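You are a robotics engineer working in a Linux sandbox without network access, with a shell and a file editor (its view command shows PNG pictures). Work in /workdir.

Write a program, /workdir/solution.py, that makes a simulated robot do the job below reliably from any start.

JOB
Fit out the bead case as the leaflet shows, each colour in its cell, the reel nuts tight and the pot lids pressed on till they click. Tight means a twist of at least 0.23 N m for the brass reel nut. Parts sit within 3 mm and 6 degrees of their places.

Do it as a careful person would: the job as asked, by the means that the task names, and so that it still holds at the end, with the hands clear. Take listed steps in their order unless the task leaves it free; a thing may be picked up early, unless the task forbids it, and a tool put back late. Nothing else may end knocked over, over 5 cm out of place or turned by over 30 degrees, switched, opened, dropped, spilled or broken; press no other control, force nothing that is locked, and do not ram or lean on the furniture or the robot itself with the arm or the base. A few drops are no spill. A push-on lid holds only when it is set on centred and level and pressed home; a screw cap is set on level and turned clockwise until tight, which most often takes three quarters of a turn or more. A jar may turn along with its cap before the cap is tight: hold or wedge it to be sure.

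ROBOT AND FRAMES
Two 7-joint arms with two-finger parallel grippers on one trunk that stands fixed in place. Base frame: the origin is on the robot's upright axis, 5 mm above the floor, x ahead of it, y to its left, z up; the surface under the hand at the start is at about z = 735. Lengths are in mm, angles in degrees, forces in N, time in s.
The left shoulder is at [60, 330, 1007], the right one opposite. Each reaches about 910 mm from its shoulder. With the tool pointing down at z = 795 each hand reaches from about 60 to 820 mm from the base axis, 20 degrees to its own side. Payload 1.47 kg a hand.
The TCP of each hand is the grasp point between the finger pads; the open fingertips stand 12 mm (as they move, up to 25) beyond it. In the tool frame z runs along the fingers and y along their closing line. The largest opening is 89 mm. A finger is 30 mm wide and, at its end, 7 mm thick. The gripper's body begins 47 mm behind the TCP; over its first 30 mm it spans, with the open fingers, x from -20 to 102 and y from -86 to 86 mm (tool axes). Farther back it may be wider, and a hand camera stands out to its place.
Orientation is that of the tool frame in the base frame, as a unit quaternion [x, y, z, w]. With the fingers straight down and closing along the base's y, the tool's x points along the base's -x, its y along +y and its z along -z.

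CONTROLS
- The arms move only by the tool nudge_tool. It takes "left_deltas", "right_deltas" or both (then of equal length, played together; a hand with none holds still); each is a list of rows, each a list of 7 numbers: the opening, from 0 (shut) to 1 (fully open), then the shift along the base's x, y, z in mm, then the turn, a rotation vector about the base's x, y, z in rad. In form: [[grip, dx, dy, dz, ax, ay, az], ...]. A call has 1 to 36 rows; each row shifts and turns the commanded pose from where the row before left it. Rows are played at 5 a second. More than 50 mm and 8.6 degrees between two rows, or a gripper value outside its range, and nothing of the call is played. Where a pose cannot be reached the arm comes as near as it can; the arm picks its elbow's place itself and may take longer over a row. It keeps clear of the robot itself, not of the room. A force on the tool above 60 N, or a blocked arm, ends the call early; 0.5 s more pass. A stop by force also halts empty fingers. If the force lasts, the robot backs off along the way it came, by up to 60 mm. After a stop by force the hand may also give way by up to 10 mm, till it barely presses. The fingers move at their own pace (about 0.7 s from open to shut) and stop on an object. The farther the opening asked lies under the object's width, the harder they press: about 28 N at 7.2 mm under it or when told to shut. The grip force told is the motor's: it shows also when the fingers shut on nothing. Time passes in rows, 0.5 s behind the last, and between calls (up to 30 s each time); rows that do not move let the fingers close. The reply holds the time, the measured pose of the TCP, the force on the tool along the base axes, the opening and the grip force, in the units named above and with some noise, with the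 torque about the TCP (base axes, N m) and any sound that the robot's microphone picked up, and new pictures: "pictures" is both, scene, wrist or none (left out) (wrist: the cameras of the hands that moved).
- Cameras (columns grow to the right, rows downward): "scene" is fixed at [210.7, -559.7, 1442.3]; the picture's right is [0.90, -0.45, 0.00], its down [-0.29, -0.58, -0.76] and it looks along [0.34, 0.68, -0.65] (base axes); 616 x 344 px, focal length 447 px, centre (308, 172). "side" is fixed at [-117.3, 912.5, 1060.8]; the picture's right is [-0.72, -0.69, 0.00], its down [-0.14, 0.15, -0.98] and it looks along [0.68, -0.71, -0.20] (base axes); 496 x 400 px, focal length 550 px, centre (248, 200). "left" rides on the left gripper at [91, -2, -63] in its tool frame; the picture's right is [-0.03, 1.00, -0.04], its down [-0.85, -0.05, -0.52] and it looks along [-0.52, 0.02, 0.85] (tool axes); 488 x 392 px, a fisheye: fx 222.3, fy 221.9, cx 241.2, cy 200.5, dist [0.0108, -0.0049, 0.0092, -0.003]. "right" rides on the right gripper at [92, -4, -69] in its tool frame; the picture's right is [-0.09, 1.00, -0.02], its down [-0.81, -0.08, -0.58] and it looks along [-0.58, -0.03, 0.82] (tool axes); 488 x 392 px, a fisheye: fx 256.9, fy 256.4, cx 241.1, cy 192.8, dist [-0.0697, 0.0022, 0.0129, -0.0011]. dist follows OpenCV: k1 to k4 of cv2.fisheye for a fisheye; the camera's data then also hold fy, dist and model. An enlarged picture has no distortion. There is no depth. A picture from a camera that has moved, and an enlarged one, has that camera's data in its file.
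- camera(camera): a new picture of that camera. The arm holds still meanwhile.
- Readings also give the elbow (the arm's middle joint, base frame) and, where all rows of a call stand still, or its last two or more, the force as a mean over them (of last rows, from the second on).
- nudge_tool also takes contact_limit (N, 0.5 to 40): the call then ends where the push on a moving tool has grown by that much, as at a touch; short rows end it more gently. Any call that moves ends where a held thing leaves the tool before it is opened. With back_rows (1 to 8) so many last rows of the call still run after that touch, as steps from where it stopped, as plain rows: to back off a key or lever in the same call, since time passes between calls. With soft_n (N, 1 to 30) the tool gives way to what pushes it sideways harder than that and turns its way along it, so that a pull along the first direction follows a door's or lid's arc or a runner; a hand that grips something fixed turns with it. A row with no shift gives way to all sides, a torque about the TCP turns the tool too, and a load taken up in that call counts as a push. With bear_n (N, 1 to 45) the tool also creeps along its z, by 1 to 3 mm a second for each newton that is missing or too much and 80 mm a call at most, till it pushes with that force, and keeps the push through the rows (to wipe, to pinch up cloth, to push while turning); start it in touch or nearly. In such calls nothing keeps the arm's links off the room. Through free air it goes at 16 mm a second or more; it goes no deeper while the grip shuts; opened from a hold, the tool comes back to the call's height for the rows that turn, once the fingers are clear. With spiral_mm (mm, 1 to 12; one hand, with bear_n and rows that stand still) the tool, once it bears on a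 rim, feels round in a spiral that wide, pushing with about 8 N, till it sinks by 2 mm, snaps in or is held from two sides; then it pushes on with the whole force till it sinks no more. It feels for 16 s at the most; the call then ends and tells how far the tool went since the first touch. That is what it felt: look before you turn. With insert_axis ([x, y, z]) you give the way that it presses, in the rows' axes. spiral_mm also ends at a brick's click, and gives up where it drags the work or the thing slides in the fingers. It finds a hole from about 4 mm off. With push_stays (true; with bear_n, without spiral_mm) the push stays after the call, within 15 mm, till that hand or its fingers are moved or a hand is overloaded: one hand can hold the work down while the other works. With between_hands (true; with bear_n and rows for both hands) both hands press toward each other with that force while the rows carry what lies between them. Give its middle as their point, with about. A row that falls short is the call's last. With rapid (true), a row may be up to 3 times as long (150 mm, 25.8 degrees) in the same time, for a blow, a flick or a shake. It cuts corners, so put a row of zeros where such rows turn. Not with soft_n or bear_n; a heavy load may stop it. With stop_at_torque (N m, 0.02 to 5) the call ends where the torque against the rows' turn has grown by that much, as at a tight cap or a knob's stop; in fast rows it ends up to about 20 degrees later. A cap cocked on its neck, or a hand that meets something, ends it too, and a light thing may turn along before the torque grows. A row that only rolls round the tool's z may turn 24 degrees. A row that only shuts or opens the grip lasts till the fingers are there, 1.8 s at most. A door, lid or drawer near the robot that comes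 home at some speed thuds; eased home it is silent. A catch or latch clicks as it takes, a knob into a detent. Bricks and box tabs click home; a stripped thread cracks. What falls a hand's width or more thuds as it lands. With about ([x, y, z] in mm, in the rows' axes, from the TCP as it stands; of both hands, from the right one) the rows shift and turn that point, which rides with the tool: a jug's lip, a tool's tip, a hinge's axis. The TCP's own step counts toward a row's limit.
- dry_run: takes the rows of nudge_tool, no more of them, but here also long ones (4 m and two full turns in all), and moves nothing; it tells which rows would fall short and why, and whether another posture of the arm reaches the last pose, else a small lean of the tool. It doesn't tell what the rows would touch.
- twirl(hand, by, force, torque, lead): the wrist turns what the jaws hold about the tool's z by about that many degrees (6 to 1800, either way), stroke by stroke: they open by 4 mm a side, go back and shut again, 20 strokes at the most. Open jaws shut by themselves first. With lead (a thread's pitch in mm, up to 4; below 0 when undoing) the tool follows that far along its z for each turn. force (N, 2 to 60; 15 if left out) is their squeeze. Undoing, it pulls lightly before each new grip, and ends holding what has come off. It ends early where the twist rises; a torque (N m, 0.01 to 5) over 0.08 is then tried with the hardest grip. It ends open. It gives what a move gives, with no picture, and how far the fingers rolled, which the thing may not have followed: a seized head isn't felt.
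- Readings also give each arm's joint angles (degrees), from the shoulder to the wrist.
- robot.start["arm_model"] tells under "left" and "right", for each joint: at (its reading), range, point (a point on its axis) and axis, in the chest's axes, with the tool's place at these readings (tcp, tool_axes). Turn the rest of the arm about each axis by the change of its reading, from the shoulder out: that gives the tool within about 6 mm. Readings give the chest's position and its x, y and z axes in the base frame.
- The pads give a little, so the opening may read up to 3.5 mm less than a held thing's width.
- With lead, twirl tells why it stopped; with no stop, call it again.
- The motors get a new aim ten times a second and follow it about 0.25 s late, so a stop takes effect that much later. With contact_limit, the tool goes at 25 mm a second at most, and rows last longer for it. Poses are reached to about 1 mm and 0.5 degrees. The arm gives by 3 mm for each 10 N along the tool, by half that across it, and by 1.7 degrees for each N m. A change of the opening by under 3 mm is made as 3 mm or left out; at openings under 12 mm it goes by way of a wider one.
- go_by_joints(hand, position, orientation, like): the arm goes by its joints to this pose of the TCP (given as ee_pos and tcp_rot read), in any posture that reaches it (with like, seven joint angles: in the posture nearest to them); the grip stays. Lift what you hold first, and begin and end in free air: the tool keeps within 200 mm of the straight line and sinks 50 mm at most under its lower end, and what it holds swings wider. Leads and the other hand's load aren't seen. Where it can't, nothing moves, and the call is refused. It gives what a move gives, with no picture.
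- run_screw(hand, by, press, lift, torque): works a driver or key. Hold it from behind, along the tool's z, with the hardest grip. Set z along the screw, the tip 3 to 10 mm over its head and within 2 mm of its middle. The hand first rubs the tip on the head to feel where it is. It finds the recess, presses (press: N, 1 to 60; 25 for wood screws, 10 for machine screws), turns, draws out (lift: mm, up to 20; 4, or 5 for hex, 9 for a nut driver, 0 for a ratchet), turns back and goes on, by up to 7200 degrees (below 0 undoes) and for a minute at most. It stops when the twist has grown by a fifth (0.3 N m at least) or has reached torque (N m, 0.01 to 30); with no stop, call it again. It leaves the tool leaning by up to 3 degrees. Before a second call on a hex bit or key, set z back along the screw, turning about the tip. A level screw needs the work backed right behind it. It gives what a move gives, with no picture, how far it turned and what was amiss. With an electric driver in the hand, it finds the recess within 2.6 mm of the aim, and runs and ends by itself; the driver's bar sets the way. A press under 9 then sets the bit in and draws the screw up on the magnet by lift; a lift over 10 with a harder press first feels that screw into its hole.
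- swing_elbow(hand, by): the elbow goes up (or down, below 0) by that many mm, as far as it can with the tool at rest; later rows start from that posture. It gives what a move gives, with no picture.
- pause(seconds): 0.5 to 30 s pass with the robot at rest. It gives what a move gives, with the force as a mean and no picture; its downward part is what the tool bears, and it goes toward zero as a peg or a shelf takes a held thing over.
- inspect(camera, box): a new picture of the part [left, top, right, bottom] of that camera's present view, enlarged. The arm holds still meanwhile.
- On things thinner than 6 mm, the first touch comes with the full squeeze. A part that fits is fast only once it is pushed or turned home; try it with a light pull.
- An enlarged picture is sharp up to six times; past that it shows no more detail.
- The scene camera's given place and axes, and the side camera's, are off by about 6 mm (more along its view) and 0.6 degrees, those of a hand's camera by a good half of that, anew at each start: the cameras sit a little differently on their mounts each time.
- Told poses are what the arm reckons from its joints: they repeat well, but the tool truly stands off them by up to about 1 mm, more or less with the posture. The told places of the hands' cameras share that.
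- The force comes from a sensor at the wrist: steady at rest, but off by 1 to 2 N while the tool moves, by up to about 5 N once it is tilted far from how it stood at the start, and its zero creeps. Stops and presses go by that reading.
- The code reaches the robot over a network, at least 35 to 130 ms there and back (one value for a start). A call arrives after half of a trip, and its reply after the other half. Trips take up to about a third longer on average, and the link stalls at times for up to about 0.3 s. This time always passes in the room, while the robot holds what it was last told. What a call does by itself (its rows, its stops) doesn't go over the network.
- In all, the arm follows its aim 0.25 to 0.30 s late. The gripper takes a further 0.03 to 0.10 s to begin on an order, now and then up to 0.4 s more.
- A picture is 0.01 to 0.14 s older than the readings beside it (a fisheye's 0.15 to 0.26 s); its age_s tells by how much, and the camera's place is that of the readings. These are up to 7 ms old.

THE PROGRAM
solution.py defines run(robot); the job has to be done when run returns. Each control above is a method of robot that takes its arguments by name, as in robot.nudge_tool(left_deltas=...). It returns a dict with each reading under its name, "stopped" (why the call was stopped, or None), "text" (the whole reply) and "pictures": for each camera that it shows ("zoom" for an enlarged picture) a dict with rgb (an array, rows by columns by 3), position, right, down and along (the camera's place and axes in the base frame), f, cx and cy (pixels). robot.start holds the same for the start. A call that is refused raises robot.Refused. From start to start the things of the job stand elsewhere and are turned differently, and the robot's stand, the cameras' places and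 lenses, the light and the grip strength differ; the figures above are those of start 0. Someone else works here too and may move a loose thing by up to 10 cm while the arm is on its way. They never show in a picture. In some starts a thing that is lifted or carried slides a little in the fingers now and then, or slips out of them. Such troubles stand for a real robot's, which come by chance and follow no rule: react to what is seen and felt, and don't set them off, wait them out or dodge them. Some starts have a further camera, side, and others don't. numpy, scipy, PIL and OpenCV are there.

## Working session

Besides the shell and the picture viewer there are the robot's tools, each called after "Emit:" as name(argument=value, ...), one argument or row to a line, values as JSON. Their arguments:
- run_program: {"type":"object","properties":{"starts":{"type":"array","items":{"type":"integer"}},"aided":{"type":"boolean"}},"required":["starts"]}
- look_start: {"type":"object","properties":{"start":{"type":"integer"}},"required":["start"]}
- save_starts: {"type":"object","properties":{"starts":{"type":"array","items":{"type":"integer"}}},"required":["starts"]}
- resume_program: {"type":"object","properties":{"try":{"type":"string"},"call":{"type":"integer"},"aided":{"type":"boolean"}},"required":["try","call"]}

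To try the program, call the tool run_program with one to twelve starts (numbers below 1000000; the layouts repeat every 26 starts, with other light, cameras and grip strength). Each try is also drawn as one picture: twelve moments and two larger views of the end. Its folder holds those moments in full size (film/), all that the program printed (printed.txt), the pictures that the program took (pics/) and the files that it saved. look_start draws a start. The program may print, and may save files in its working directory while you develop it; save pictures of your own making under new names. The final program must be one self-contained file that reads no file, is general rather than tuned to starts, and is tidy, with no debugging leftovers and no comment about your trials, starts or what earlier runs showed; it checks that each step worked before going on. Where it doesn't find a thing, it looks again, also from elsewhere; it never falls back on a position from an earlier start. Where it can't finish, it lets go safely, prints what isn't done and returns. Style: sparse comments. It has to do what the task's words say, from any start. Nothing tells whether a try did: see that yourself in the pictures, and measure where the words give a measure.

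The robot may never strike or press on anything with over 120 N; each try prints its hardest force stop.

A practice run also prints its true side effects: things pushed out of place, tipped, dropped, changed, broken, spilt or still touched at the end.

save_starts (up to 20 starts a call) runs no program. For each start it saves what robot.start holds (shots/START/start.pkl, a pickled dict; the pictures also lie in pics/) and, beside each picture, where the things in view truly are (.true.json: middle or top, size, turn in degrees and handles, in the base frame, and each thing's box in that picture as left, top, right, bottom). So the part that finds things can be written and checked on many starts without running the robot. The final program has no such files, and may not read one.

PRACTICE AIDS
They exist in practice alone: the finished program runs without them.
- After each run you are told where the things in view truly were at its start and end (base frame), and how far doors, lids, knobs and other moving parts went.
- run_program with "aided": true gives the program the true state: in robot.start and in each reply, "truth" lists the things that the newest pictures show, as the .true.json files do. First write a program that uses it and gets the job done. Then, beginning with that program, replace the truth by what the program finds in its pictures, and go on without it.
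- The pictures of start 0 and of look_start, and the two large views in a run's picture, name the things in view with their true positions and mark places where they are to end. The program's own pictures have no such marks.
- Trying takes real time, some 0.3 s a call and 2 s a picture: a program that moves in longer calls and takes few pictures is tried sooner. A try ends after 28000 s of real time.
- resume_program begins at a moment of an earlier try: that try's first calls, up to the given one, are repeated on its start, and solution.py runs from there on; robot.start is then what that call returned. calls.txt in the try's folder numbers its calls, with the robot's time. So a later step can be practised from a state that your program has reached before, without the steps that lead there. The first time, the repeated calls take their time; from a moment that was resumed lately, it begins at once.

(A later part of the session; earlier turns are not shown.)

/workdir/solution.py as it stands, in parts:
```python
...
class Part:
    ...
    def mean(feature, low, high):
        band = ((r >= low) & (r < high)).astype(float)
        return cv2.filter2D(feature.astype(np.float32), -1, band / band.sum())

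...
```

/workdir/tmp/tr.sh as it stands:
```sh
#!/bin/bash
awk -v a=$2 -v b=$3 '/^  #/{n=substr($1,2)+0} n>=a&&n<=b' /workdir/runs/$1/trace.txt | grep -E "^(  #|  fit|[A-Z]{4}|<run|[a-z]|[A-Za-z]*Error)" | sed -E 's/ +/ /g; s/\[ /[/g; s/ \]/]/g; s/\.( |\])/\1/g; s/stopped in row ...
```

Emit:
run_program(
  starts=[26,53,28,30,32,34,36,55],
  aided=true,
)

```text
start 26: the program ran to its end; ended at 1472 s after 1087 calls; force stops 0; side effects: none; picture: runs/023_start26/film.png
truly, at the start (base frame, mm): oak bead case middle [513.0, 104.0, 762.0], turned 93.0 degrees; long divider middle [662.0, 92.0, 755.0], turned -56.0 degrees; short divider middle [644.0, -83.0, 755.0], turned -160.0 degrees; short divider middle [658.0, -121.0, 755.0], turned -160.0 degrees; short divider middle [672.0, -160.0, 755.0], turned -160.0 degrees; orange bead pot middle [438.0, 343.0, 762.0], turned -26.0 degrees; green bead pot middle [520.0, -80.0, 762.0], turned 6.0 degrees; yellow bead pot middle [409.0, 526.0, 762.0], turned 175.0 degrees; blue bead pot middle [537.0, 514.0, 762.0], turned -178.0 degrees; purple bead pot middle [706.0, 487.0, 762.0], turned -169.0 degrees; red bead pot middle [655.0, 261.0, 762.0], turned -27.0 degrees; pink cord reel middle [438.0, -78.0, 752.0], turned 13.0 degrees; teal cord reel middle [585.0, 356.0, 752.0], turned -131.0 degrees; white pot lid middle [652.0, 389.0, 741.0], turned 96.0 degrees; white pot lid middle [338.0, 338.0, 741.0], turned -37.0 degrees; white pot lid middle [516.0, 432.0, 741.0], turned 85.0 degrees
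truly, at the end (base frame, mm): oak bead case middle [514.0, 103.0, 762.0], turned 93.0 degrees; long divider middle [514.0, 103.0, 757.0], turned -87.0 degrees; short divider middle [511.0, 159.0, 757.0], turned -177.0 degrees; short divider middle [514.0, 103.0, 757.0], turned -177.0 degrees; short divider middle [516.0, 47.0, 757.0], turned -177.0 degrees; orange bead pot middle [490.0, 16.0, 769.0], turned -84.0 degrees; green bead pot middle [488.0, 74.0, 769.0], turned 57.0 degrees; yellow bead pot middle [483.0, 132.0, 769.0], turned 88.0 degrees; blue bead pot middle [546.0, 20.0, 769.0], turned 125.0 degrees; purple bead pot middle [542.0, 78.0, 769.0], turned 133.0 degrees; red bead pot middle [540.0, 133.0, 769.0], turned -24.0 degrees; pink cord reel middle [538.0, 189.0, 759.0], turned 45.0 degrees; teal cord reel middle [481.0, 187.0, 759.0], turned -162.0 degrees; white pot lid middle [542.0, 78.0, 793.0], turned -7.0 degrees; white pot lid middle [483.0, 132.0, 793.0], turned -79.0 degrees; white pot lid middle [540.0, 133.0, 793.0], turned 117.0 degrees
609 pot in back cell 2 the pot is not where it was
left 0 t 1472.0

start 53: the program ran to its end; ended at 1524 s after 1136 calls; force stops 0; side effects: none; picture: runs/023_start53/film.png
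truly, at the start (base frame, mm): oak bead case middle [568.0, 140.0, 769.0], turned -61.0 degrees; long divider middle [720.0, 82.0, 757.0], turned -83.0 degrees; short divider middle [753.0, -89.0, 762.0], turned -151.0 degrees; short divider middle [772.0, -123.0, 762.0], turned -151.0 degrees; short divider middle [791.0, -158.0, 762.0], turned -151.0 degrees; blue bead pot middle [351.0, 475.0, 769.0], turned -70.0 degrees; orange bead pot middle [567.0, 393.0, 769.0], turned -130.0 degrees; yellow bead pot middle [529.0, -189.0, 769.0], turned 21.0 degrees; purple bead pot middle [496.0, 275.0, 769.0], turned 77.0 degrees; red bead pot middle [416.0, 241.0, 769.0], turned 94.0 degrees; green bead pot middle [664.0, -264.0, 769.0], turned -49.0 degrees; teal cord reel middle [653.0, 496.0, 759.0], turned 158.0 degrees; pink cord reel middle [405.0, 152.0, 759.0], turned -152.0 degrees; white pot lid middle [408.0, 334.0, 748.0], turned 121.0 degrees; white pot lid middle [682.0, 302.0, 748.0], turned -133.0 degrees; white pot lid middle [478.0, 473.0, 748.0], turned -66.0 degrees
truly, at the end (base frame, mm): oak bead case middle [564.0, 138.0, 769.0], turned -61.0 degrees; long divider middle [564.0, 138.0, 764.0], turned -61.0 degrees; short divider middle [538.0, 186.0, 764.0], turned -151.0 degrees; short divider middle [564.0, 138.0, 764.0], turned -151.0 degrees; short divider middle [591.0, 90.0, 764.0], turned -151.0 degrees; blue bead pot middle [549.0, 224.0, 775.0], turned -132.0 degrees; orange bead pot middle [575.0, 175.0, 775.0], turned -176.0 degrees; yellow bead pot middle [600.0, 128.0, 775.0], turned 7.0 degrees; purple bead pot middle [499.0, 198.0, 775.0], turned 121.0 degrees; red bead pot middle [526.0, 149.0, 775.0], turned 92.0 degrees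; green bead pot middle [553.0, 101.0, 775.0], turned 24.0 degrees; teal cord reel middle [581.0, 52.0, 766.0], turned 115.0 degrees; pink cord reel middle [628.0, 80.0, 766.0], turned -150.0 degrees; white pot lid middle [499.0, 198.0, 799.0], turned 106.0 degrees; white pot lid middle [575.0, 175.0, 799.0], turned -119.0 degrees; white pot lid middle [549.0, 224.0, 799.0], turned -96.0 degrees
447 nut in front cell 4 the nut is not where it was
left 0 t 1523.5

start 28: the program ran to its end; ended at 1179 s after 860 calls; force stops 0; side effects: none; picture: runs/023_start28/film.png
truly, at the start (base frame, mm): oak bead case middle [508.0, 30.0, 775.0], turned -81.0 degrees; long divider middle [635.0, 82.0, 767.0], turned -79.0 degrees; short divider middle [649.0, -141.0, 767.0], turned -163.0 degrees; short divider middle [662.0, -183.0, 767.0], turned -163.0 degrees; short divider middle [674.0, -224.0, 767.0], turned -163.0 degrees; orange bead pot middle [528.0, 272.0, 774.0], turned -51.0 degrees; purple bead pot middle [300.0, 424.0, 774.0], turned 121.0 degrees; yellow bead pot middle [435.0, 323.0, 774.0], turned -56.0 degrees; red bead pot middle [727.0, 68.0, 774.0], turned 100.0 degrees; blue bead pot middle [607.0, 337.0, 774.0], turned -2.0 degrees; green bead pot middle [371.0, 72.0, 774.0], turned 50.0 degrees; pink cord reel middle [737.0, -79.0, 764.0], turned -53.0 degrees; teal cord reel middle [416.0, 241.0, 764.0], turned -50.0 degrees; white pot lid middle [726.0, 351.0, 752.0], turned 77.0 degrees; white pot lid middle [337.0, 241.0, 752.0], turned -99.0 degrees; white pot lid middle [430.0, 422.0, 752.0], turned 121.0 degrees
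truly, at the end (base frame, mm): oak bead case middle [507.0, 28.0, 775.0], turned -82.0 degrees; long divider middle [506.0, 28.0, 769.0], turned -82.0 degrees; short divider middle [498.0, 87.0, 769.0], turned -172.0 degrees; short divider middle [506.0, 28.0, 769.0], turned -172.0 degrees; short divider middle [515.0, -32.0, 769.0], turned -172.0 degrees; orange bead pot middle [524.0, 121.0, 782.0], turned -104.0 degrees; purple bead pot middle [532.0, 63.0, 782.0], turned 39.0 degrees; yellow bead pot middle [541.0, 3.0, 782.0], turned -123.0 degrees; red bead pot middle [464.0, 112.0, 782.0], turned 109.0 degrees; blue bead pot middle [473.0, 53.0, 782.0], turned -39.0 degrees; green bead pot middle [481.0, -6.0, 782.0], turned 43.0 degrees; pink cord reel middle [490.0, -66.0, 771.0], turned -71.0 degrees; teal cord reel middle [549.0, -58.0, 771.0], turned -13.0 degrees; white pot lid middle [532.0, 63.0, 807.0], turned -79.0 degrees; white pot lid middle [464.0, 112.0, 807.0], turned -119.0 degrees; white pot lid middle [524.0, 121.0, 807.0], turned 24.0 degrees
384 nut in front cell 4 the right hand does not reach its aim
391 nut in front cell 4 the right hand does not reach its aim
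398 pot in back cell 3 the right hand does not reach its aim
left 0 t 1178.6

start 30: the program ran to its end; ended at 1517 s after 1073 calls; force stops 0; side effects: none; picture: runs/023_start30/film.png
truly, at the start (base frame, mm): oak bead case middle [501.0, -44.0, 761.0], turned -100.0 degrees; long divider middle [693.0, 56.0, 753.0], turned -91.0 degrees; short divider middle [637.0, -259.0, 753.0], turned -149.0 degrees; short divider middle [659.0, -298.0, 753.0], turned -149.0 degrees; short divider middle [682.0, -336.0, 753.0], turned -149.0 degrees; purple bead pot middle [748.0, 165.0, 761.0], turned 68.0 degrees; green bead pot middle [540.0, 343.0, 761.0], turned 169.0 degrees; yellow bead pot middle [759.0, 80.0, 761.0], turned -61.0 degrees; orange bead pot middle [539.0, -228.0, 761.0], turned -17.0 degrees; red bead pot middle [631.0, 325.0, 761.0], turned 80.0 degrees; blue bead pot middle [417.0, 151.0, 761.0], turned 108.0 degrees; teal cord reel middle [759.0, -79.0, 750.0], turned -65.0 degrees; pink cord reel middle [531.0, -338.0, 750.0], turned -124.0 degrees; white pot lid middle [726.0, -192.0, 738.0], turned -171.0 degrees; white pot lid middle [616.0, 206.0, 738.0], turned 74.0 degrees; white pot lid middle [584.0, 124.0, 738.0], turned -66.0 degrees
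truly, at the end (base frame, mm): oak bead case middle [500.0, -43.0, 761.0], turned -99.0 degrees; long divider middle [500.0, -43.0, 756.0], turned -99.0 degrees; short divider middle [510.0, 18.0, 756.0], turned 171.0 degrees; short divider middle [500.0, -43.0, 756.0], turned 171.0 degrees; short divider middle [491.0, -103.0, 756.0], turned 171.0 degrees; purple bead pot middle [544.0, 45.0, 768.0], turned 14.0 degrees; green bead pot middle [535.0, -18.0, 768.0], turned 114.0 degrees; yellow bead pot middle [526.0, -78.0, 768.0], turned -115.0 degrees; orange bead pot middle [485.0, 53.0, 768.0], turned -56.0 degrees; red bead pot middle [474.0, -8.0, 768.0], turned 26.0 degrees; blue bead pot middle [464.0, -68.0, 768.0], turned 85.0 degrees; teal cord reel middle [456.0, -129.0, 758.0], turned 2.0 degrees; pink cord reel middle [516.0, -138.0, 758.0], turned -104.0 degrees; white pot lid middle [535.0, -18.0, 794.0], turned 75.0 degrees; white pot lid middle [544.0, 45.0, 794.0], turned 35.0 degrees; white pot lid middle [485.0, 53.0, 794.0], turned -90.0 degrees
77 long divider the long divider is not where it was
616 pot in back cell 2 the pot is not where it was
left 0 t 1516.7

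start 32: the program ran to its end; ended at 1630 s after 1206 calls; force stops 0; side effects: none; picture: runs/023_start32/film.png
truly, at the start (base frame, mm): oak bead case middle [581.0, -71.0, 765.0], turned -120.0 degrees; long divider middle [733.0, -55.0, 757.0], turned -113.0 degrees; short divider middle [685.0, -326.0, 757.0], turned 128.0 degrees; short divider middle [650.0, -353.0, 757.0], turned 128.0 degrees; short divider middle [598.0, -404.0, 752.0], turned 136.0 degrees; red bead pot middle [741.0, -208.0, 764.0], turned 53.0 degrees; purple bead pot middle [558.0, 301.0, 764.0], turned 168.0 degrees; yellow bead pot middle [675.0, 143.0, 764.0], turned -3.0 degrees; orange bead pot middle [688.0, 310.0, 764.0], turned -112.0 degrees; green bead pot middle [558.0, 153.0, 764.0], turned 161.0 degrees; blue bead pot middle [848.0, 122.0, 764.0], turned -9.0 degrees; teal cord reel middle [347.0, -368.0, 754.0], turned -54.0 degrees; pink cord reel middle [745.0, 220.0, 754.0], turned -50.0 degrees; white pot lid middle [483.0, 62.0, 741.0], turned 85.0 degrees; white pot lid middle [476.0, 276.0, 741.0], turned -138.0 degrees; white pot lid middle [447.0, -10.0, 741.0], turned -127.0 degrees
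truly, at the end (base frame, mm): oak bead case middle [579.0, -68.0, 765.0], turned -121.0 degrees; long divider middle [579.0, -68.0, 759.0], turned -121.0 degrees; short divider middle [611.0, -15.0, 759.0], turned 149.0 degrees; short divider middle [579.0, -68.0, 759.0], turned 149.0 degrees; short divider middle [548.0, -120.0, 759.0], turned 149.0 degrees; red bead pot middle [653.0, -5.0, 772.0], turned 141.0 degrees; purple bead pot middle [621.0, -58.0, 772.0], turned -178.0 degrees; yellow bead pot middle [589.0, -109.0, 772.0], turned 26.0 degrees; orange bead pot middle [600.0, 25.0, 772.0], turned -99.0 degrees; green bead pot middle [569.0, -27.0, 772.0], turned 99.0 degrees; blue bead pot middle [536.0, -78.0, 772.0], turned -70.0 degrees; teal cord reel middle [506.0, -131.0, 761.0], turned -57.0 degrees; pink cord reel middle [558.0, -162.0, 761.0], turned -94.0 degrees; white pot lid middle [653.0, -5.0, 797.0], turned 143.0 degrees; white pot lid middle [600.0, 25.0, 797.0], turned 160.0 degrees; white pot lid middle [569.0, -27.0, 797.0], turned -54.0 degrees
725 pot in back cell 1 the pot is not where it was
left 0 t 1630.2

start 34: the program ran to its end; ended at 1608 s after 1140 calls; force stops 0; side effects: none; picture: runs/023_start34/film.png
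truly, at the start (base frame, mm): oak bead case middle [651.0, 4.0, 757.0], turned -89.0 degrees; long divider middle [777.0, -35.0, 750.0], turned -104.0 degrees; short divider middle [732.0, -181.0, 750.0], turned 173.0 degrees; short divider middle [728.0, -221.0, 750.0], turned 174.0 degrees; short divider middle [724.0, -261.0, 750.0], turned 174.0 degrees; blue bead pot middle [716.0, 383.0, 756.0], turned -59.0 degrees; orange bead pot middle [549.0, 95.0, 756.0], turned 91.0 degrees; yellow bead pot middle [628.0, 245.0, 756.0], turned -174.0 degrees; purple bead pot middle [840.0, -73.0, 756.0], turned 42.0 degrees; red bead pot middle [747.0, -381.0, 756.0], turned 14.0 degrees; green bead pot middle [511.0, 300.0, 756.0], turned 92.0 degrees; teal cord reel middle [704.0, 192.0, 747.0], turned 121.0 degrees; pink cord reel middle [547.0, -102.0, 747.0], turned -38.0 degrees; white pot lid middle [875.0, 155.0, 736.0], turned -147.0 degrees; white pot lid middle [734.0, 247.0, 736.0], turned -177.0 degrees; white pot lid middle [869.0, 406.0, 736.0], turned -31.0 degrees
truly, at the end (base frame, mm): oak bead case middle [650.0, 3.0, 757.0], turned -90.0 degrees; long divider middle [650.0, 3.0, 751.0], turned -90.0 degrees; short divider middle [650.0, 58.0, 751.0], turned -179.0 degrees; short divider middle [650.0, 3.0, 751.0], turned -180.0 degrees; short divider middle [651.0, -52.0, 751.0], turned -180.0 degrees; blue bead pot middle [678.0, 86.0, 763.0], turned -118.0 degrees; orange bead pot middle [677.0, 31.0, 763.0], turned 31.0 degrees; yellow bead pot middle [678.0, -25.0, 763.0], turned 171.0 degrees; purple bead pot middle [621.0, 87.0, 763.0], turned 133.0 degrees; red bead pot middle [622.0, 31.0, 763.0], turned 58.0 degrees; green bead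 pot middle [622.0, -25.0, 763.0], turned 48.0 degrees; teal cord reel middle [623.0, -79.0, 753.0], turned 106.0 degrees; pink cord reel middle [678.0, -79.0, 753.0], turned -36.0 degrees; white pot lid middle [621.0, 87.0, 786.0], turned -170.0 degrees; white pot lid middle [677.0, 31.0, 786.0], turned 138.0 degrees; white pot lid middle [678.0, 86.0, 786.0], turned -77.0 degrees
left 0 t 1608.3

start 36: the program ran to its end; ended at 1820 s after 1335 calls; force stops 0; side effects: none; picture: runs/023_start36/film.png
truly, at the start (base frame, mm): oak bead case middle [602.0, 157.0, 767.0], turned -96.0 degrees; long divider middle [727.0, 201.0, 759.0], turned -82.0 degrees; short divider middle [706.0, -35.0, 759.0], turned 152.0 degrees; short divider middle [687.0, -71.0, 759.0], turned 152.0 degrees; short divider middle [667.0, -107.0, 759.0], turned 152.0 degrees; green bead pot middle [478.0, 47.0, 766.0], turned -40.0 degrees; red bead pot middle [868.0, -91.0, 766.0], turned -138.0 degrees; yellow bead pot middle [549.0, 439.0, 766.0], turned -70.0 degrees; orange bead pot middle [806.0, 267.0, 766.0], turned -142.0 degrees; blue bead pot middle [587.0, 547.0, 766.0], turned -87.0 degrees; purple bead pot middle [742.0, 406.0, 766.0], turned 107.0 degrees; teal cord reel middle [450.0, 353.0, 756.0], turned 20.0 degrees; pink cord reel middle [537.0, 325.0, 756.0], turned -19.0 degrees; white pot lid middle [456.0, 232.0, 745.0], turned -27.0 degrees; white pot lid middle [724.0, 541.0, 745.0], turned -143.0 degrees; white pot lid middle [388.0, 424.0, 745.0], turned -100.0 degrees
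truly, at the end (base frame, mm): oak bead case middle [603.0, 155.0, 767.0], turned -96.0 degrees; long divider middle [603.0, 154.0, 761.0], turned -96.0 degrees; short divider middle [609.0, 211.0, 761.0], turned 174.0 degrees; short divider middle [603.0, 154.0, 761.0], turned 174.0 degrees; short divider middle [597.0, 98.0, 761.0], turned 174.0 degrees; green bead pot middle [640.0, 235.0, 773.0], turned 44.0 degrees; red bead pot middle [634.0, 181.0, 773.0], turned -156.0 degrees; yellow bead pot middle [627.0, 124.0, 773.0], turned -136.0 degrees; orange bead pot middle [582.0, 242.0, 773.0], turned 167.0 degrees; blue bead pot middle [577.0, 187.0, 773.0], turned -149.0 degrees; purple bead pot middle [572.0, 130.0, 773.0], turned 146.0 degrees; teal cord reel middle [566.0, 74.0, 763.0], turned -3.0 degrees; pink cord reel middle [621.0, 67.0, 763.0], turned -9.0 degrees; white pot lid middle [572.0, 130.0, 797.0], turned -19.0 degrees; white pot lid middle [640.0, 235.0, 797.0], turned -119.0 degrees; white pot lid middle [577.0, 187.0, 797.0], turned -166.0 degrees
388 short divider 3 the short divider does not go in
856 pot in back cell 2 the pot is not where it was
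left 0 t 1820.0

start 55: the program ran to its end; ended at 1604 s after 1202 calls; force stops 0; side effects: none; picture: runs/023_start55/film.png
truly, at the start (base frame, mm): oak bead case middle [527.0, -192.0, 760.0], turned -118.0 degrees; long divider middle [666.0, -218.0, 748.0], turned -105.0 degrees; short divider middle [605.0, -393.0, 753.0], turned 157.0 degrees; short divider middle [588.0, -432.0, 753.0], turned 157.0 degrees; short divider middle [572.0, -471.0, 753.0], turned 157.0 degrees; purple bead pot middle [702.0, 192.0, 760.0], turned 3.0 degrees; green bead pot middle [733.0, -26.0, 760.0], turned 135.0 degrees; yellow bead pot middle [528.0, -549.0, 760.0], turned -104.0 degrees; orange bead pot middle [632.0, 94.0, 760.0], turned 57.0 degrees; red bead pot middle [382.0, -454.0, 760.0], turned -133.0 degrees; blue bead pot middle [709.0, 60.0, 760.0], turned -139.0 degrees; teal cord reel middle [500.0, 106.0, 750.0], turned 41.0 degrees; pink cord reel middle [489.0, 6.0, 750.0], turned -77.0 degrees; white pot lid middle [595.0, 195.0, 738.0], turned -126.0 degrees; white pot lid middle [367.0, -157.0, 738.0], turned 86.0 degrees; white pot lid middle [431.0, 247.0, 738.0], turned 34.0 degrees
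truly, at the end (base frame, mm): oak bead case middle [529.0, -193.0, 760.0], turned -119.0 degrees; long divider middle [529.0, -192.0, 755.0], turned -119.0 degrees; short divider middle [556.0, -141.0, 755.0], turned 151.0 degrees; short divider middle [529.0, -192.0, 755.0], turned 152.0 degrees; short divider middle [501.0, -244.0, 755.0], turned 152.0 degrees; purple bead pot middle [595.0, -131.0, 767.0], turned -11.0 degrees; green bead pot middle [568.0, -180.0, 767.0], turned 152.0 degrees; yellow bead pot middle [541.0, -232.0, 767.0], turned -28.0 degrees; orange bead pot middle [546.0, -102.0, 767.0], turned -2.0 degrees; red bead pot middle [517.0, -152.0, 767.0], turned -103.0 degrees; blue bead pot middle [489.0, -205.0, 767.0], turned -153.0 degrees; teal cord reel middle [461.0, -256.0, 757.0], turned 13.0 degrees; pink cord reel middle [513.0, -284.0, 757.0], turned -121.0 degrees; white pot lid middle [595.0, -131.0, 792.0], turned -80.0 degrees; white pot lid middle [517.0, -152.0, 792.0], turned 72.0 degrees; white pot lid middle [546.0, -102.0, 792.0], turned -24.0 degrees
789 pot in back cell 1 the pot has shifted in the fingers
left 0 t 1604.4
```

```bash
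cd /workdir; for s in 26 53 28 30 32 34 36 55; do echo -n "$s g$(grep -E 'jaws<screw_down' runs/023_start$s/trace.txt | grep -oE ' g [0-9.]+' | sort -k2 -n | tail -1 | cut -c4-): "; awk '/roll<tighten/{for(i=1;i<=NF;i++) if($i=="T"){printf "%d ",$(i+1)*100}; f=1; next} f{printf "| "; f=0}' runs/023_start$s/trace.txt; echo; done; grep -h -oE "heard: .*" runs/023_*/trace.txt | sort | uniq -c; tmp/tr.sh 023_start28 374 400 260
```

```text
26 g27.4: 20 13 17 15 12 9 5 3 6 -1 -3 5 10 13 19 20 18 17 14 11 10 8 4 5 | 16 20 16 15 13 7 10 8 6 6 4 3 0 5 12 14 21 18 18 17 15 14 12 9 | 
53 g24.9: 21 14 15 14 13 13 8 7 5 4 0 4 9 11 17 26 17 21 20 18 15 15 13 11 | 19 19 17 15 12 12 7 6 6 6 0 4 9 15 20 22 18 16 16 13 10 7 6 7 | 
28 g27.5: 23 24 18 20 18 16 11 10 9 4 -2 2 12 17 24 21 25 25 17 19 16 11 6 8 | 
30 g27.8: 35 | -4 13 21 26 30 36 | 
32 g28.0: 24 22 20 17 16 13 11 7 -3 -2 -1 8 12 18 26 22 22 21 17 15 10 9 7 2 | 19 20 19 15 15 12 6 9 5 5 3 0 7 11 17 23 19 19 14 13 11 11 5 7 | 
34 g27.9: 28 32 27 26 28 24 21 22 18 16 15 10 11 14 21 27 27 32 30 27 25 24 18 18 | 21 23 22 24 22 19 17 16 16 12 11 8 4 13 18 21 25 24 26 23 20 12 16 13 | 
36 g25.7: 2 2 2 5 5 17 20 21 25 26 31 27 23 26 21 22 20 19 17 16 14 14 11 18 | 16 22 26 28 21 23 21 19 15 11 14 21 24 27 32 35 | 
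55 g27.6: 28 26 22 22 20 13 16 14 10 6 5 5 15 20 22 26 23 25 23 17 21 12 16 10 | 1 1 2 2 5 9 11 14 17 14 24 27 25 21 23 16 16 16 11 10 3 3 9 15 | 
     48 heard: snap
 #374 t569 L go<screw_down<make_fast [454.6 194.2 974.4] [-117.4 35.1] F [-1.1 -0.3 -0.6] T 0.08 o 0.0
 #375 t575 L go<park<travel [329 559.8 1030.5] [39.8 0.1] F [-0.2 0.4 -0.5] T 0.02 o 0.0
 #376 t576 L park<park<travel [330 560.4 1030.3] [39.8 0.1] F [-0.3 0.2 -0.4] T 0.02 o 0.0
 #377 t578 R go<travel<off_seat [550.6 -55.4 871.1] [-156.3 0] F [-0.3 0.6 1] T 0.0 o 69.6
 fit find_case<off_seat case [378] share 0.78 d [0.84 -0.91 0.4] [0 0 -0.58] at [506.42 27.55 746.3] ERR [-0.58 -0.45 -0.7]
 fit off_seat<make_fast nut [378] share 0.71 d [-0.14 -0.01 -0.27] [0 0 0] at [549 -56.98 788.74]
 fit off_seat<make_fast nut [378] share 0.72 d [-0.13 -0.05 -4.19] [0 0 0] at [548.96 -56.99 788.82]
 fit off_seat<make_fast nut [378] share 0.36 d [-0.12 -0.02 2.67] [0 0 0] at [549 -57 799.68]
STEP nut in front cell 4 378
 #379 t582 R go<travel<grip [505.8 -83.8 920.1] [166.6 0.1] F [-0.1 1.1 0.8] T 0.0 o 46.8 right hand out of reach, approached as far as the arm can: row 10 (row 10: joint 7 at its end (1 is at the shoulder); short by 8.0 mm and 6.0 degrees)
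 #380 t583 R rest<go<travel [506.9 -83.1 920.2] [166.6 0.1] F [0.1 0.8 0.4] T 0.0 o 46.8
 #381 t584 R go<travel<grip [505.4 -83 919] [166.6 0.1] F [-0.5 0.5 0.5] T 0.0 o 46.8 right hand out of reach, approached as far as the arm can: row 1 (row 1: joint 7 at its end (1 is at the shoulder); short by 5.0 mm and 4.0 degrees)
 #382 t585 R rest<go<travel [505.4 -83 919.1] [166.6 0.1] F [-0.4 0.4 0.7] T 0.01 o 46.8
 #383 t586 R go<travel<grip [504.4 -81.9 917.9] [166.6 0.4] F [-0.5 0.8 0.7] T 0.01 o 46.8 right hand out of reach, approached as far as the arm can: row 1 (row 1: joint 7 at its end (1 is at the shoulder); short by 5.0 mm and 4.0 degrees)
 #384 t587 R rest<go<travel [504.4 -82 918] [166.6 0.4] F [-0.3 0.6 0.7] T 0.01 o 46.8
TROUBLE the right hand does not reach its aim
 #385 t588 R withdraw<recover [503.9 -82.3 953.4] [166.6 0.5] F [-0.2 0.5 0.7] T 0.0 o 46.8
STEP nut in front cell 4 385
 #386 t589 R go<travel<grip [503.5 -83 952.4] [166.4 0.4] F [0.2 0.4 0.7] T 0.0 o 46.8 right hand out of reach, approached as far as the arm can: row 1 (row 1: joint 7 at its end (1 is at the shoulder); short by 5.0 mm and 4.0 degrees)
 #387 t590 R rest<go<travel [503.4 -82.7 952.5] [166.6 0.4] F [0 0.5 0.9] T 0.0 o 46.8
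 #388 t591 R go<travel<grip [501.8 -82.4 950.1] [166.6 0.4] F [0.1 0.7 1] T 0.01 o 46.8 right hand out of reach, approached as far as the arm can: row 1 (row 1: joint 7 at its end (1 is at the shoulder); short by 5.0 mm and 4.0 degrees)
 #389 t592 R rest<go<travel [501.9 -82.4 950.3] [166.6 0.4] F [0.2 0.8 1] T 0.0 o 46.8
 #390 t593 R go<travel<grip [502 -82.4 949.6] [166.6 0.8] F [0 0.7 0.9] T 0.01 o 46.8 right hand out of reach, approached as far as the arm can: row 1 (row 1: joint 7 at its end (1 is at the shoulder); short by 5.0 mm and 4.0 degrees)
 #391 t594 R rest<go<travel [501.9 -82.3 949.7] [166.6 0.8] F [-0.2 0.6 1.1] T 0.01 o 46.8
TROUBLE the right hand does not reach its aim
 #392 t595 R withdraw<recover [501.1 -82.3 985.3] [166.6 0.8] F [-0.2 0.6 0.8] T 0.01 o 46.8
STEP pot in back cell 3 392
 #393 t596 R go<park<travel [501 -82.2 999.9] [166 0.6] F [0 0.7 0.7] T 0.0 o 46.8 right hand out of reach, approached as far as the arm can: row 4 (row 4: joint 7 at its end (1 is at the shoulder); short by 9.0 mm and 4.0 degrees)
 #394 t598 R rest<go<park [501 -82.1 999.8] [166 0.7] F [0.1 0.4 0.6] T 0.0 o 46.8
 #395 t598 R go<park<travel [500.9 -83.6 1000] [166 0.6] F [-0.4 0.4 0.5] T 0.0 o 46.8 right hand out of reach, approached as far as the arm can: row 1 (row 1: joint 7 at its end (1 is at the shoulder); short by 9.0 mm and 4.0 degrees)
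 #396 t599 R rest<go<park [500.8 -83.5 1000] [166 0.7] F [-0.4 0.6 0.5] T 0.0 o 46.8
 #397 t600 R go<park<travel [500 -84.2 1000.2] [166 0.6] F [-0.3 0.7 0.6] T -0.01 o 46.8 right hand out of reach, approached as far as the arm can: row 1 (row 1: joint 7 at its end (1 is at the shoulder); short by 9.0 mm and 4.0 degrees)
 #398 t601 R rest<go<park [500 -84.2 1000.1] [166 0.7] F [-0.4 0.8 0.7] T -0.01 o 46.8
TROUBLE the right hand does not reach its aim
 #399 t602 R withdraw<recover [499.3 -84.5 1033] [166 1] F [-0.2 0.8 1.1] T 0.0 o 46.8
STEP pot in back cell 3 399
 #400 t608 R park<park<travel [329.9 -560.1 1030.3] [-40.1 -0.1] F [-0.1 0.8 0.6] T -0.01 o 46.8
```

View /workdir/runs/023_start53/film.png

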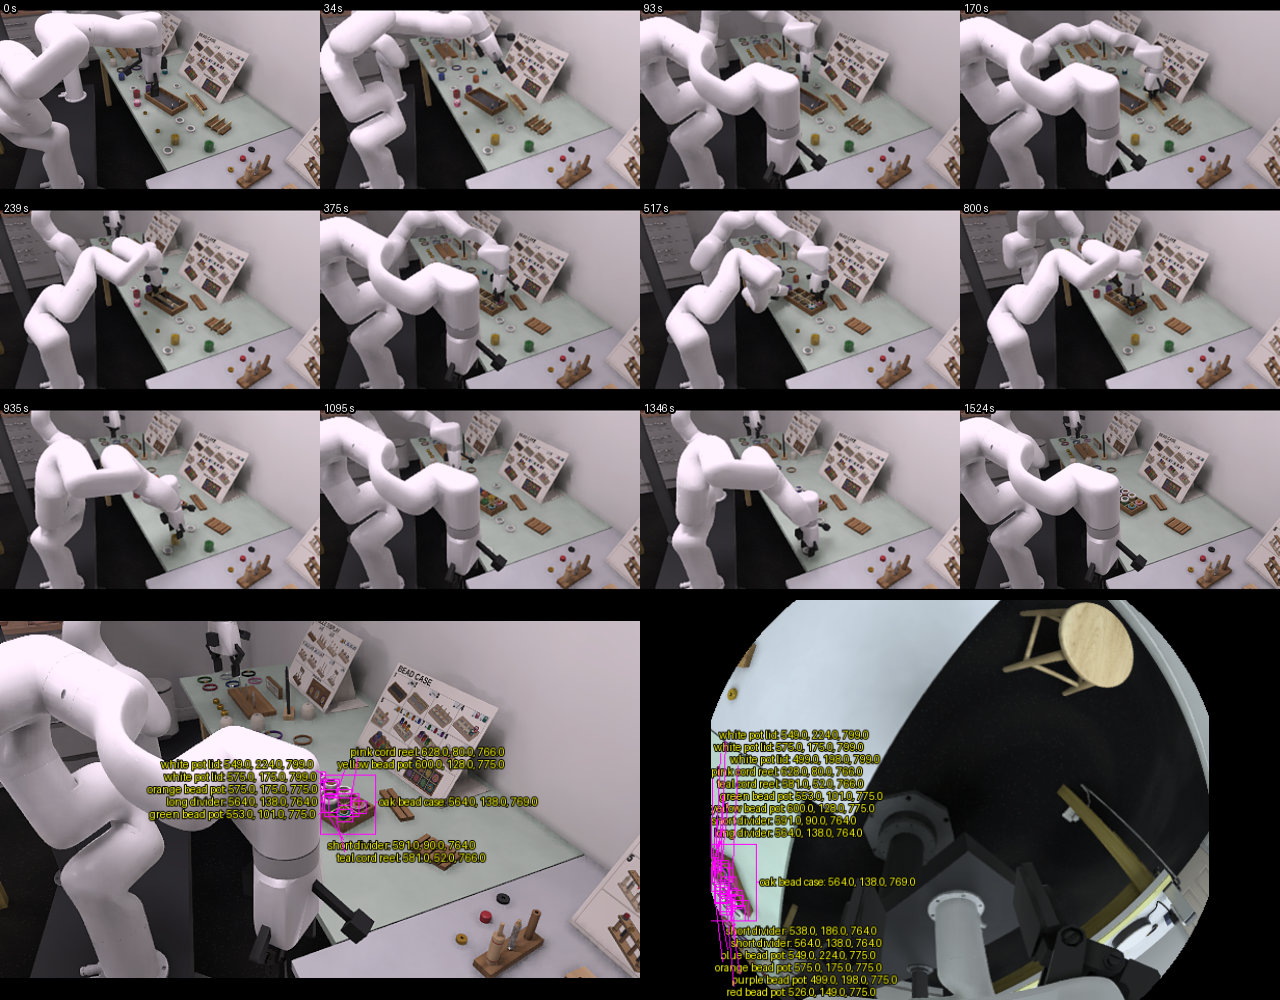

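```bash
cd /workdir; n=$(grep -m1 "roll<tighten" runs/023_start26/trace.txt | awk '{print substr($1,2)}'); echo $n; grep -E "^  #($((n-5))|$((n-4))|$((n-3))|$((n-2))|$((n-1))|$n) " runs/023_start26/trace.txt | cut -c1-190
cat > dev/raw.py <<'P'
import numpy as np
from scipy.spatial.transform import Rotation
np.set_printoptions(precision=2,suppress=True,linewidth=200)
class R:
    def __init__(s,robot,name): s.r=robot; s.n=name; s.g=0.; s.last=robot.start
    def __getitem__(s,k): return np.array(s.last[s.n+'_'+k])
    def rows(s,rows,**k):
        s.last=s.r.nudge_tool(**{s.n+'_deltas':[[s.g/89,*map(float,r[:3]),*map(float,np.radians(r[3:]))] for r in rows]},**k); return s.last
    def jaws(s,g): s.g=g; s.rows([[0]*6])
    def roll(s,a,pace=23,**k): n=int(np.ceil(abs(a)/pace)); return s.rows([[0,0,0,0,0,a/n]]*n,**k)
    def move(s,*d): s.rows([list(d)+[0]*(6-len(d))])
    def zero(s):
        T=[]
        for _ in range(6): s.rows([[0]*6]); T.append(s['wrist_torque'][2])
        s.z=np.mean(T); return s.z
    def scan(s,tag,n=16):
        T=[]
        for _ in range(n): s.roll(-2); T.append(s['wrist_torque'][2]-s.z)
        T=np.array(T); print(tag,(T*100).round().astype(int),'mean',round(T[-15:].mean(),3),'g',s['grip_force'],'F',s['ft_force'],'z',s['ee_pos'][2])
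P
cat dev/raw.py - > solution.py <<'P'
def run(robot):
    L=R(robot,'left'); L.jaws(33); print('zero',L.zero(),L['joint angles'],robot.start['right_ft_force'])
    def back():
        L.jaws(33); L.roll(L['joint angles'][6]+60+1e-3)
    back(); L.jaws(0); L.roll(-10); L.scan('shut')
    back(); L.move(0,0,-2.5); L.jaws(0); L.roll(-10); L.scan('deep')
    back(); L.move(0,0,6); L.jaws(0); L.roll(-10); L.scan('shallow'); L.jaws(33); L.move(0,0,-3.5)
    for t in (.2,.24,.28,.33):
        back(); L.last=r=robot.twirl(hand='left',by=80,force=60,torque=t); print('twirl',t,r['text'].split('\n')[-3:],r['right_ft_force'])
    for pace in (3,10,23):
        out=[]
        for t in (.2,.24,.28,.33):
            back(); L.jaws(0); L.rows([[0]*6]); t0=L['wrist_torque'][2]-L.z; out.append((t,round(t0,2),bool(L.roll(-69,pace,stop_at_torque=t)['stopped'])))
        print(pace,out)
P
```

```text
378
  #373 t582 L screw_down<make_fast<do_step [478.4 186.5 804.6] [119.  -0.] F [-1.3  0.2  5.3] T -0.02 o 22.3 q [-89 107  45 105]
  #374 t584 L roll<screw_down<make_fast [477.9 187.  802.5] [-12.2  -0.2] F [-1.   0.2  0.6] T 0.02 o 22.0 q [-109  128   21   -9] stopped in row 8 (left hand): the torque grew by the amount
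  #375 t585 R rest<bear<screw_down [574.9 -15.7 799.6] [61.8 45.7] F [ 0.4 -1.1  0. ] T 0.0 o 0.0 q [  28    0  102 -127]
  #376 t586 R bear<screw_down<make_fast [574.6 -15.9 799.5] [61.8 45.8] F [0.9 0.1 4.5] T -0.02 o 0.0 q [  28    0  103 -128]
  #377 t587 R bear<screw_down<make_fast [574.4 -16.1 799.3] [61.8 46.3] F [-1.1 -1.2 12.2] T 0.01 o 0.0 q [  28    0  103 -129]
  #378 t588 L roll<tighten<screw_down [478.4 187.2 802.5] [-13.8  -0.1] F [0.4 0.3 0.5] T 0.2 o 22.0 q [-109  129   21  -10]
```

```bash
cd /workdir; sed -i "s/L.roll(L\['joint angles'\]\[6\]+60+1e-3)/L.roll(60-L['joint angles'][6]+1e-3)/" solution.py; grep -n "def back" -A1 solution.py
```

```text
22:    def back():
23-        L.jaws(33); L.roll(60-L['joint angles'][6]+1e-3)
```

Emit:
resume_program(
  try="023_start26",
  call=378,
)

```text
start 26: the program ran to its end; ended at 769 s after 143 calls; force stops 0; side effects: case box is still touched; case nut1 is still touched; picture: runs/024_start26/film.png
truly, at the start (base frame, mm): oak bead case middle [513.0, 104.0, 762.0], turned 93.0 degrees; long divider middle [662.0, 92.0, 755.0], turned -56.0 degrees; short divider middle [644.0, -83.0, 755.0], turned -160.0 degrees; short divider middle [658.0, -121.0, 755.0], turned -160.0 degrees; short divider middle [672.0, -160.0, 755.0], turned -160.0 degrees; orange bead pot middle [438.0, 343.0, 762.0], turned -26.0 degrees; green bead pot middle [520.0, -80.0, 762.0], turned 6.0 degrees; yellow bead pot middle [409.0, 526.0, 762.0], turned 175.0 degrees; blue bead pot middle [537.0, 514.0, 762.0], turned -178.0 degrees; purple bead pot middle [706.0, 487.0, 762.0], turned -169.0 degrees; red bead pot middle [655.0, 261.0, 762.0], turned -27.0 degrees; pink cord reel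 middle [438.0, -78.0, 752.0], turned 13.0 degrees; teal cord reel middle [585.0, 356.0, 752.0], turned -131.0 degrees; white pot lid middle [652.0, 389.0, 741.0], turned 96.0 degrees; white pot lid middle [338.0, 338.0, 741.0], turned -37.0 degrees; white pot lid middle [516.0, 432.0, 741.0], turned 85.0 degrees
truly, at the end (base frame, mm): oak bead case middle [511.0, 106.0, 762.0], turned 92.0 degrees; long divider middle [511.0, 106.0, 757.0], turned -88.0 degrees; short divider middle [509.0, 162.0, 757.0], turned -178.0 degrees; short divider middle [511.0, 106.0, 757.0], turned -178.0 degrees; short divider middle [514.0, 49.0, 757.0], turned -178.0 degrees; orange bead pot middle [438.0, 343.0, 762.0], turned -26.0 degrees; green bead pot middle [520.0, -80.0, 762.0], turned 6.0 degrees; yellow bead pot middle [409.0, 526.0, 762.0], turned 175.0 degrees; blue bead pot middle [537.0, 514.0, 762.0], turned -178.0 degrees; purple bead pot middle [706.0, 487.0, 762.0], turned -169.0 degrees; red bead pot middle [655.0, 261.0, 762.0], turned -27.0 degrees; pink cord reel middle [535.0, 191.0, 759.0], turned 45.0 degrees; teal cord reel middle [479.0, 190.0, 759.0], turned -163.0 degrees; white pot lid middle [652.0, 389.0, 741.0], turned 96.0 degrees; white pot lid middle [338.0, 338.0, 741.0], turned -37.0 degrees; white pot lid middle [516.0, 432.0, 741.0], turned 85.0 degrees
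zero 0.0 [-109.6  -17.2  129.   133.5   21.6   37.4  -11. ] [-1.1, -1.1, 12.1]
shut [22 21 16 15 15  9 10  6  6  1  3  9 14 19 25 23] mean 0.128 g 27.5 F [ 0.4 -0.4  0.5] z 803.1
deep [17 24 22 18 14 21 13 18 14 13 10  2  4  0  5  3] mean 0.121 g 27.9 F [ 0.2 -0.4  2.2] z 800.9
shallow [ 9 15 21 23 13 18 17 13 14  6 10  9  6  4  0  8] mean 0.118 g 28.1 F [ 0.4 -0.1  0.3] z 806.2
twirl 0.2 ['fingers rolled: 1.0', 'strokes: 2', 'stopped: the twist at the wrist rose to the torque asked for'] [-1.2, -0.9, 11.8]
twirl 0.24 ['fingers rolled: 20.0', 'strokes: 2', 'stopped: the twist at the wrist rose to the torque asked for'] [-1.1, -1.1, 11.9]
twirl 0.28 ['chest axes: [[1.0, 0.0, 0.0003], [0.0, 1.0, 0.0], [-0.0003, 0.0, 1.0]]', 'fingers rolled: 80.0', 'strokes: 2'] [-0.9, -0.8, 11.7]
twirl 0.33 ['chest axes: [[1.0, 0.0, 0.0003], [0.0, 1.0, 0.0], [-0.0003, 0.0, 1.0]]', 'fingers rolled: 80.0', 'strokes: 2'] [-0.9, -0.6, 11.8]
3 [(0.2, np.float64(0.02), True), (0.24, np.float64(0.01), True), (0.28, np.float64(-0.03), True), (0.33, np.float64(-0.03), False)]
10 [(0.2, np.float64(0.01), False), (0.24, np.float64(0.04), True), (0.28, np.float64(-0.04), False), (0.33, np.float64(0.03), False)]
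23 [(0.2, np.float64(0.07), True), (0.24, np.float64(-0.02), True), (0.28, np.float64(-0.04), False), (0.33, np.float64(-0.01), False)]
```

```bash
cd /workdir; cat dev/raw.py - > solution.py <<'P'
def run(robot):
    L=R(robot,'left'); L.jaws(33); print('zero',L.zero())
    def back():
        L.jaws(33); L.roll(60-L['joint angles'][6]+1e-3)
    def undo(tag):
        L.jaws(33); L.roll(-8-L['joint angles'][6]+1e-3); L.jaws(0); T=[]
        for _ in range(22): L.roll(1.5); T.append(L['wrist_torque'][2]-L.z)
        print('undo',tag,(np.array(T)*100).round().astype(int)); T=[]
        for _ in range(26): L.roll(-1.5); T.append(L['wrist_torque'][2]-L.z)
        print('redo',tag,(np.array(T)*100).round().astype(int))
    undo('base')
    L.jaws(33); L.move(0,0,4); L.jaws(0); F=[]
    for _ in range(9): L.move(0,0,-1); F.append((L['ft_force'][2].item(),L['ee_pos'][2].item()))
    print('slide',F); L.move(0,0,3); L.jaws(33); L.move(0,0,822-L['ee_pos'][2]); L.jaws(8); print(L['opening'],L['ee_pos'])
    L.rows([[0,0,-1,0,0,0]]*14,contact_limit=2); print(L['ee_pos'])
    for f in (20,44):
        L.rows([[0]*6]*8,bear_n=f,push_stays=True); T=[]
        for _ in range(8): L.rows([[0,0,0,0,0,-2]]*2,bear_n=f,push_stays=True); T.append(L['wrist_torque'][2]-L.z)
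        print('top',f,np.array(T),L['ft_force'],L['ee_pos'])
P
```

```text
(no output)
```

Emit:
resume_program(
  try="023_start26",
  call=378,
)

```text
start 26: the program ran to its end; ended at 671 s after 93 calls; force stops 0; side effects: case box is still touched; case nut1 is still touched; picture: runs/025_start26/film.png
truly, at the start (base frame, mm): oak bead case middle [513.0, 104.0, 762.0], turned 93.0 degrees; long divider middle [662.0, 92.0, 755.0], turned -56.0 degrees; short divider middle [644.0, -83.0, 755.0], turned -160.0 degrees; short divider middle [658.0, -121.0, 755.0], turned -160.0 degrees; short divider middle [672.0, -160.0, 755.0], turned -160.0 degrees; orange bead pot middle [438.0, 343.0, 762.0], turned -26.0 degrees; green bead pot middle [520.0, -80.0, 762.0], turned 6.0 degrees; yellow bead pot middle [409.0, 526.0, 762.0], turned 175.0 degrees; blue bead pot middle [537.0, 514.0, 762.0], turned -178.0 degrees; purple bead pot middle [706.0, 487.0, 762.0], turned -169.0 degrees; red bead pot middle [655.0, 261.0, 762.0], turned -27.0 degrees; pink cord reel middle [438.0, -78.0, 752.0], turned 13.0 degrees; teal cord reel middle [585.0, 356.0, 752.0], turned -131.0 degrees; white pot lid middle [652.0, 389.0, 741.0], turned 96.0 degrees; white pot lid middle [338.0, 338.0, 741.0], turned -37.0 degrees; white pot lid middle [516.0, 432.0, 741.0], turned 85.0 degrees
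truly, at the end (base frame, mm): oak bead case middle [512.0, 104.0, 762.0], turned 94.0 degrees; long divider middle [512.0, 104.0, 757.0], turned -86.0 degrees; short divider middle [508.0, 160.0, 757.0], turned -177.0 degrees; short divider middle [512.0, 104.0, 757.0], turned -177.0 degrees; short divider middle [515.0, 47.0, 757.0], turned -176.0 degrees; orange bead pot middle [438.0, 343.0, 762.0], turned -26.0 degrees; green bead pot middle [520.0, -80.0, 762.0], turned 6.0 degrees; yellow bead pot middle [409.0, 526.0, 762.0], turned 175.0 degrees; blue bead pot middle [537.0, 514.0, 762.0], turned -178.0 degrees; purple bead pot middle [706.0, 487.0, 762.0], turned -169.0 degrees; red bead pot middle [655.0, 261.0, 762.0], turned -27.0 degrees; pink cord reel middle [535.0, 190.0, 759.0], turned 46.0 degrees; teal cord reel middle [478.0, 187.0, 759.0], turned -161.0 degrees; white pot lid middle [652.0, 389.0, 741.0], turned 96.0 degrees; white pot lid middle [338.0, 338.0, 741.0], turned -37.0 degrees; white pot lid middle [516.0, 432.0, 741.0], turned 85.0 degrees
zero 0.0
undo base [ -4 -12 -16 -20 -18 -22 -18 -20 -16 -17 -11  -7 -14 -11  -6  -2  -6  -3   4   1  -5  -9]
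redo base [18 21 15 21 19 21 14 17 15 14 12 12  7  4 -1  5  0  3  7 13 14 20 24 24 23 13]
slide [(3.1, 807.2), (5.8, 807.2), (8.6, 807.2), (11.1, 807.2), (12.7, 806.9), (12.5, 805.4), (12.9, 804.5), (12.8, 803.7), (12.9, 802.9)]
8.4 [478.3 187.  819.8]
[478.6 186.6 812.3]
top 20 [0.01 0.09 0.06 0.13 0.08 0.01 0.05 0.12] [-0.5 -2.6 17.8] [482.5 184.  812.3]
top 44 [0.1  0.07 0.08 0.11 0.13 0.15 0.14 0.16] [-15.4  -4.5  43.4] [480.2 179.4 812.1]
```

```bash
cd /workdir; cat dev/raw.py - > solution.py <<'P'
import pickle
LOG=[]
def run(robot):
    L=R(robot,'left'); L.g=13; Rr=R(robot,'right')
    def to(q,**k): L.roll(q-L['joint angles'][6]+1e-3,**k)
    def shot(tag):
        q=L['joint angles'][6]; T=L['wrist_torque'][2]; L.jaws(36); to(20); L.rows([[0]*6]*2)
        out=[]
        for box in ([205,235,285,315],[60,0,440,380]):
            out.append(robot.inspect(camera='left',box=box)['pictures']['zoom'])
        LOG.append((tag,out,L['ee_pos'],L['tcp_rot'])); print(tag,q,T,L.last['right_ft_force'][2],[l for l in L.last['text'].split('\n') if 'heard' in l])
    def until(t):
        T=[]
        for _ in range(100):
            L.roll(-1); T.append(L['wrist_torque'][2])
            if np.mean(T[-2:])>t: break
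        print((np.array(T[-14:])*100).round().astype(int),len(T))
    L.roll(-110); until(.05); shot('.05')
    for t in (.11,.16):
        L.jaws(0); until(t); shot(str(t))
    for k in range(2):
        L.jaws(0); L.roll(-36,1); shot('slow')
    L.jaws(0); L.roll(-96,24); shot('fast')
    L.jaws(0); L.roll(-96,24); shot('fast')
    for k in range(2):
        L.jaws(0)
        try: L.roll(-140,70,rapid=True)
        except robot.Refused as e: print(e); L.roll(-125,25,rapid=True)
        shot('rapid')
    for k in range(3):
        for j in range(2):
            L.jaws(36); to(60+8*j); L.g=0; L.roll(-120,24)
        shot('impact')
    pickle.dump(LOG,open('shots.pkl','wb'))
P
```

```text
(no output)
```

Emit:
resume_program(
  try="023_start26",
  call=373,
)

```text
start 26: the program ran to its end; ended at 690 s after 109 calls; force stops 0; side effects: case box is still touched; picture: runs/026_start26/film.png
truly, at the start (base frame, mm): oak bead case middle [513.0, 104.0, 762.0], turned 93.0 degrees; long divider middle [662.0, 92.0, 755.0], turned -56.0 degrees; short divider middle [644.0, -83.0, 755.0], turned -160.0 degrees; short divider middle [658.0, -121.0, 755.0], turned -160.0 degrees; short divider middle [672.0, -160.0, 755.0], turned -160.0 degrees; orange bead pot middle [438.0, 343.0, 762.0], turned -26.0 degrees; green bead pot middle [520.0, -80.0, 762.0], turned 6.0 degrees; yellow bead pot middle [409.0, 526.0, 762.0], turned 175.0 degrees; blue bead pot middle [537.0, 514.0, 762.0], turned -178.0 degrees; purple bead pot middle [706.0, 487.0, 762.0], turned -169.0 degrees; red bead pot middle [655.0, 261.0, 762.0], turned -27.0 degrees; pink cord reel middle [438.0, -78.0, 752.0], turned 13.0 degrees; teal cord reel middle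 [585.0, 356.0, 752.0], turned -131.0 degrees; white pot lid middle [652.0, 389.0, 741.0], turned 96.0 degrees; white pot lid middle [338.0, 338.0, 741.0], turned -37.0 degrees; white pot lid middle [516.0, 432.0, 741.0], turned 85.0 degrees
truly, at the end (base frame, mm): oak bead case middle [512.0, 104.0, 762.0], turned 94.0 degrees; long divider middle [512.0, 104.0, 757.0], turned -86.0 degrees; short divider middle [508.0, 160.0, 757.0], turned -177.0 degrees; short divider middle [512.0, 104.0, 757.0], turned -176.0 degrees; short divider middle [515.0, 48.0, 757.0], turned -176.0 degrees; orange bead pot middle [438.0, 343.0, 762.0], turned -26.0 degrees; green bead pot middle [520.0, -80.0, 762.0], turned 6.0 degrees; yellow bead pot middle [409.0, 526.0, 762.0], turned 175.0 degrees; blue bead pot middle [537.0, 514.0, 762.0], turned -178.0 degrees; purple bead pot middle [706.0, 487.0, 762.0], turned -169.0 degrees; red bead pot middle [655.0, 261.0, 762.0], turned -27.0 degrees; pink cord reel middle [535.0, 190.0, 759.0], turned 46.0 degrees; teal cord reel middle [478.0, 187.0, 759.0], turned -161.0 degrees; white pot lid middle [652.0, 389.0, 741.0], turned 96.0 degrees; white pot lid middle [338.0, 338.0, 741.0], turned -37.0 degrees; white pot lid middle [516.0, 432.0, 741.0], turned 85.0 degrees
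[2 3 3 2 2 3 3 6 5] 9
.05 1.7 0.05 13.1 []
[ 5 10  9 15] 4
0.11 15.3 0.15 13.2 []
[19] 1
0.16 18.5 0.19 13.2 []
slow -11.9 0.23 13.2 []
slow -14.5 0.16 13.0 []
fast -71.6 0.16 13.0 []
fast -75.7 0.07 13.0 []
row 1 steps farther than a row can; nothing moved
rapid -103.3 0.13 13.0 []
row 1 steps farther than a row can; nothing moved
rapid -105.0 0.1 13.0 []
impact -51.4 0.08 12.9 []
impact -51.8 0.07 13.0 []
impact -51.9 0.04 13.0 []
```

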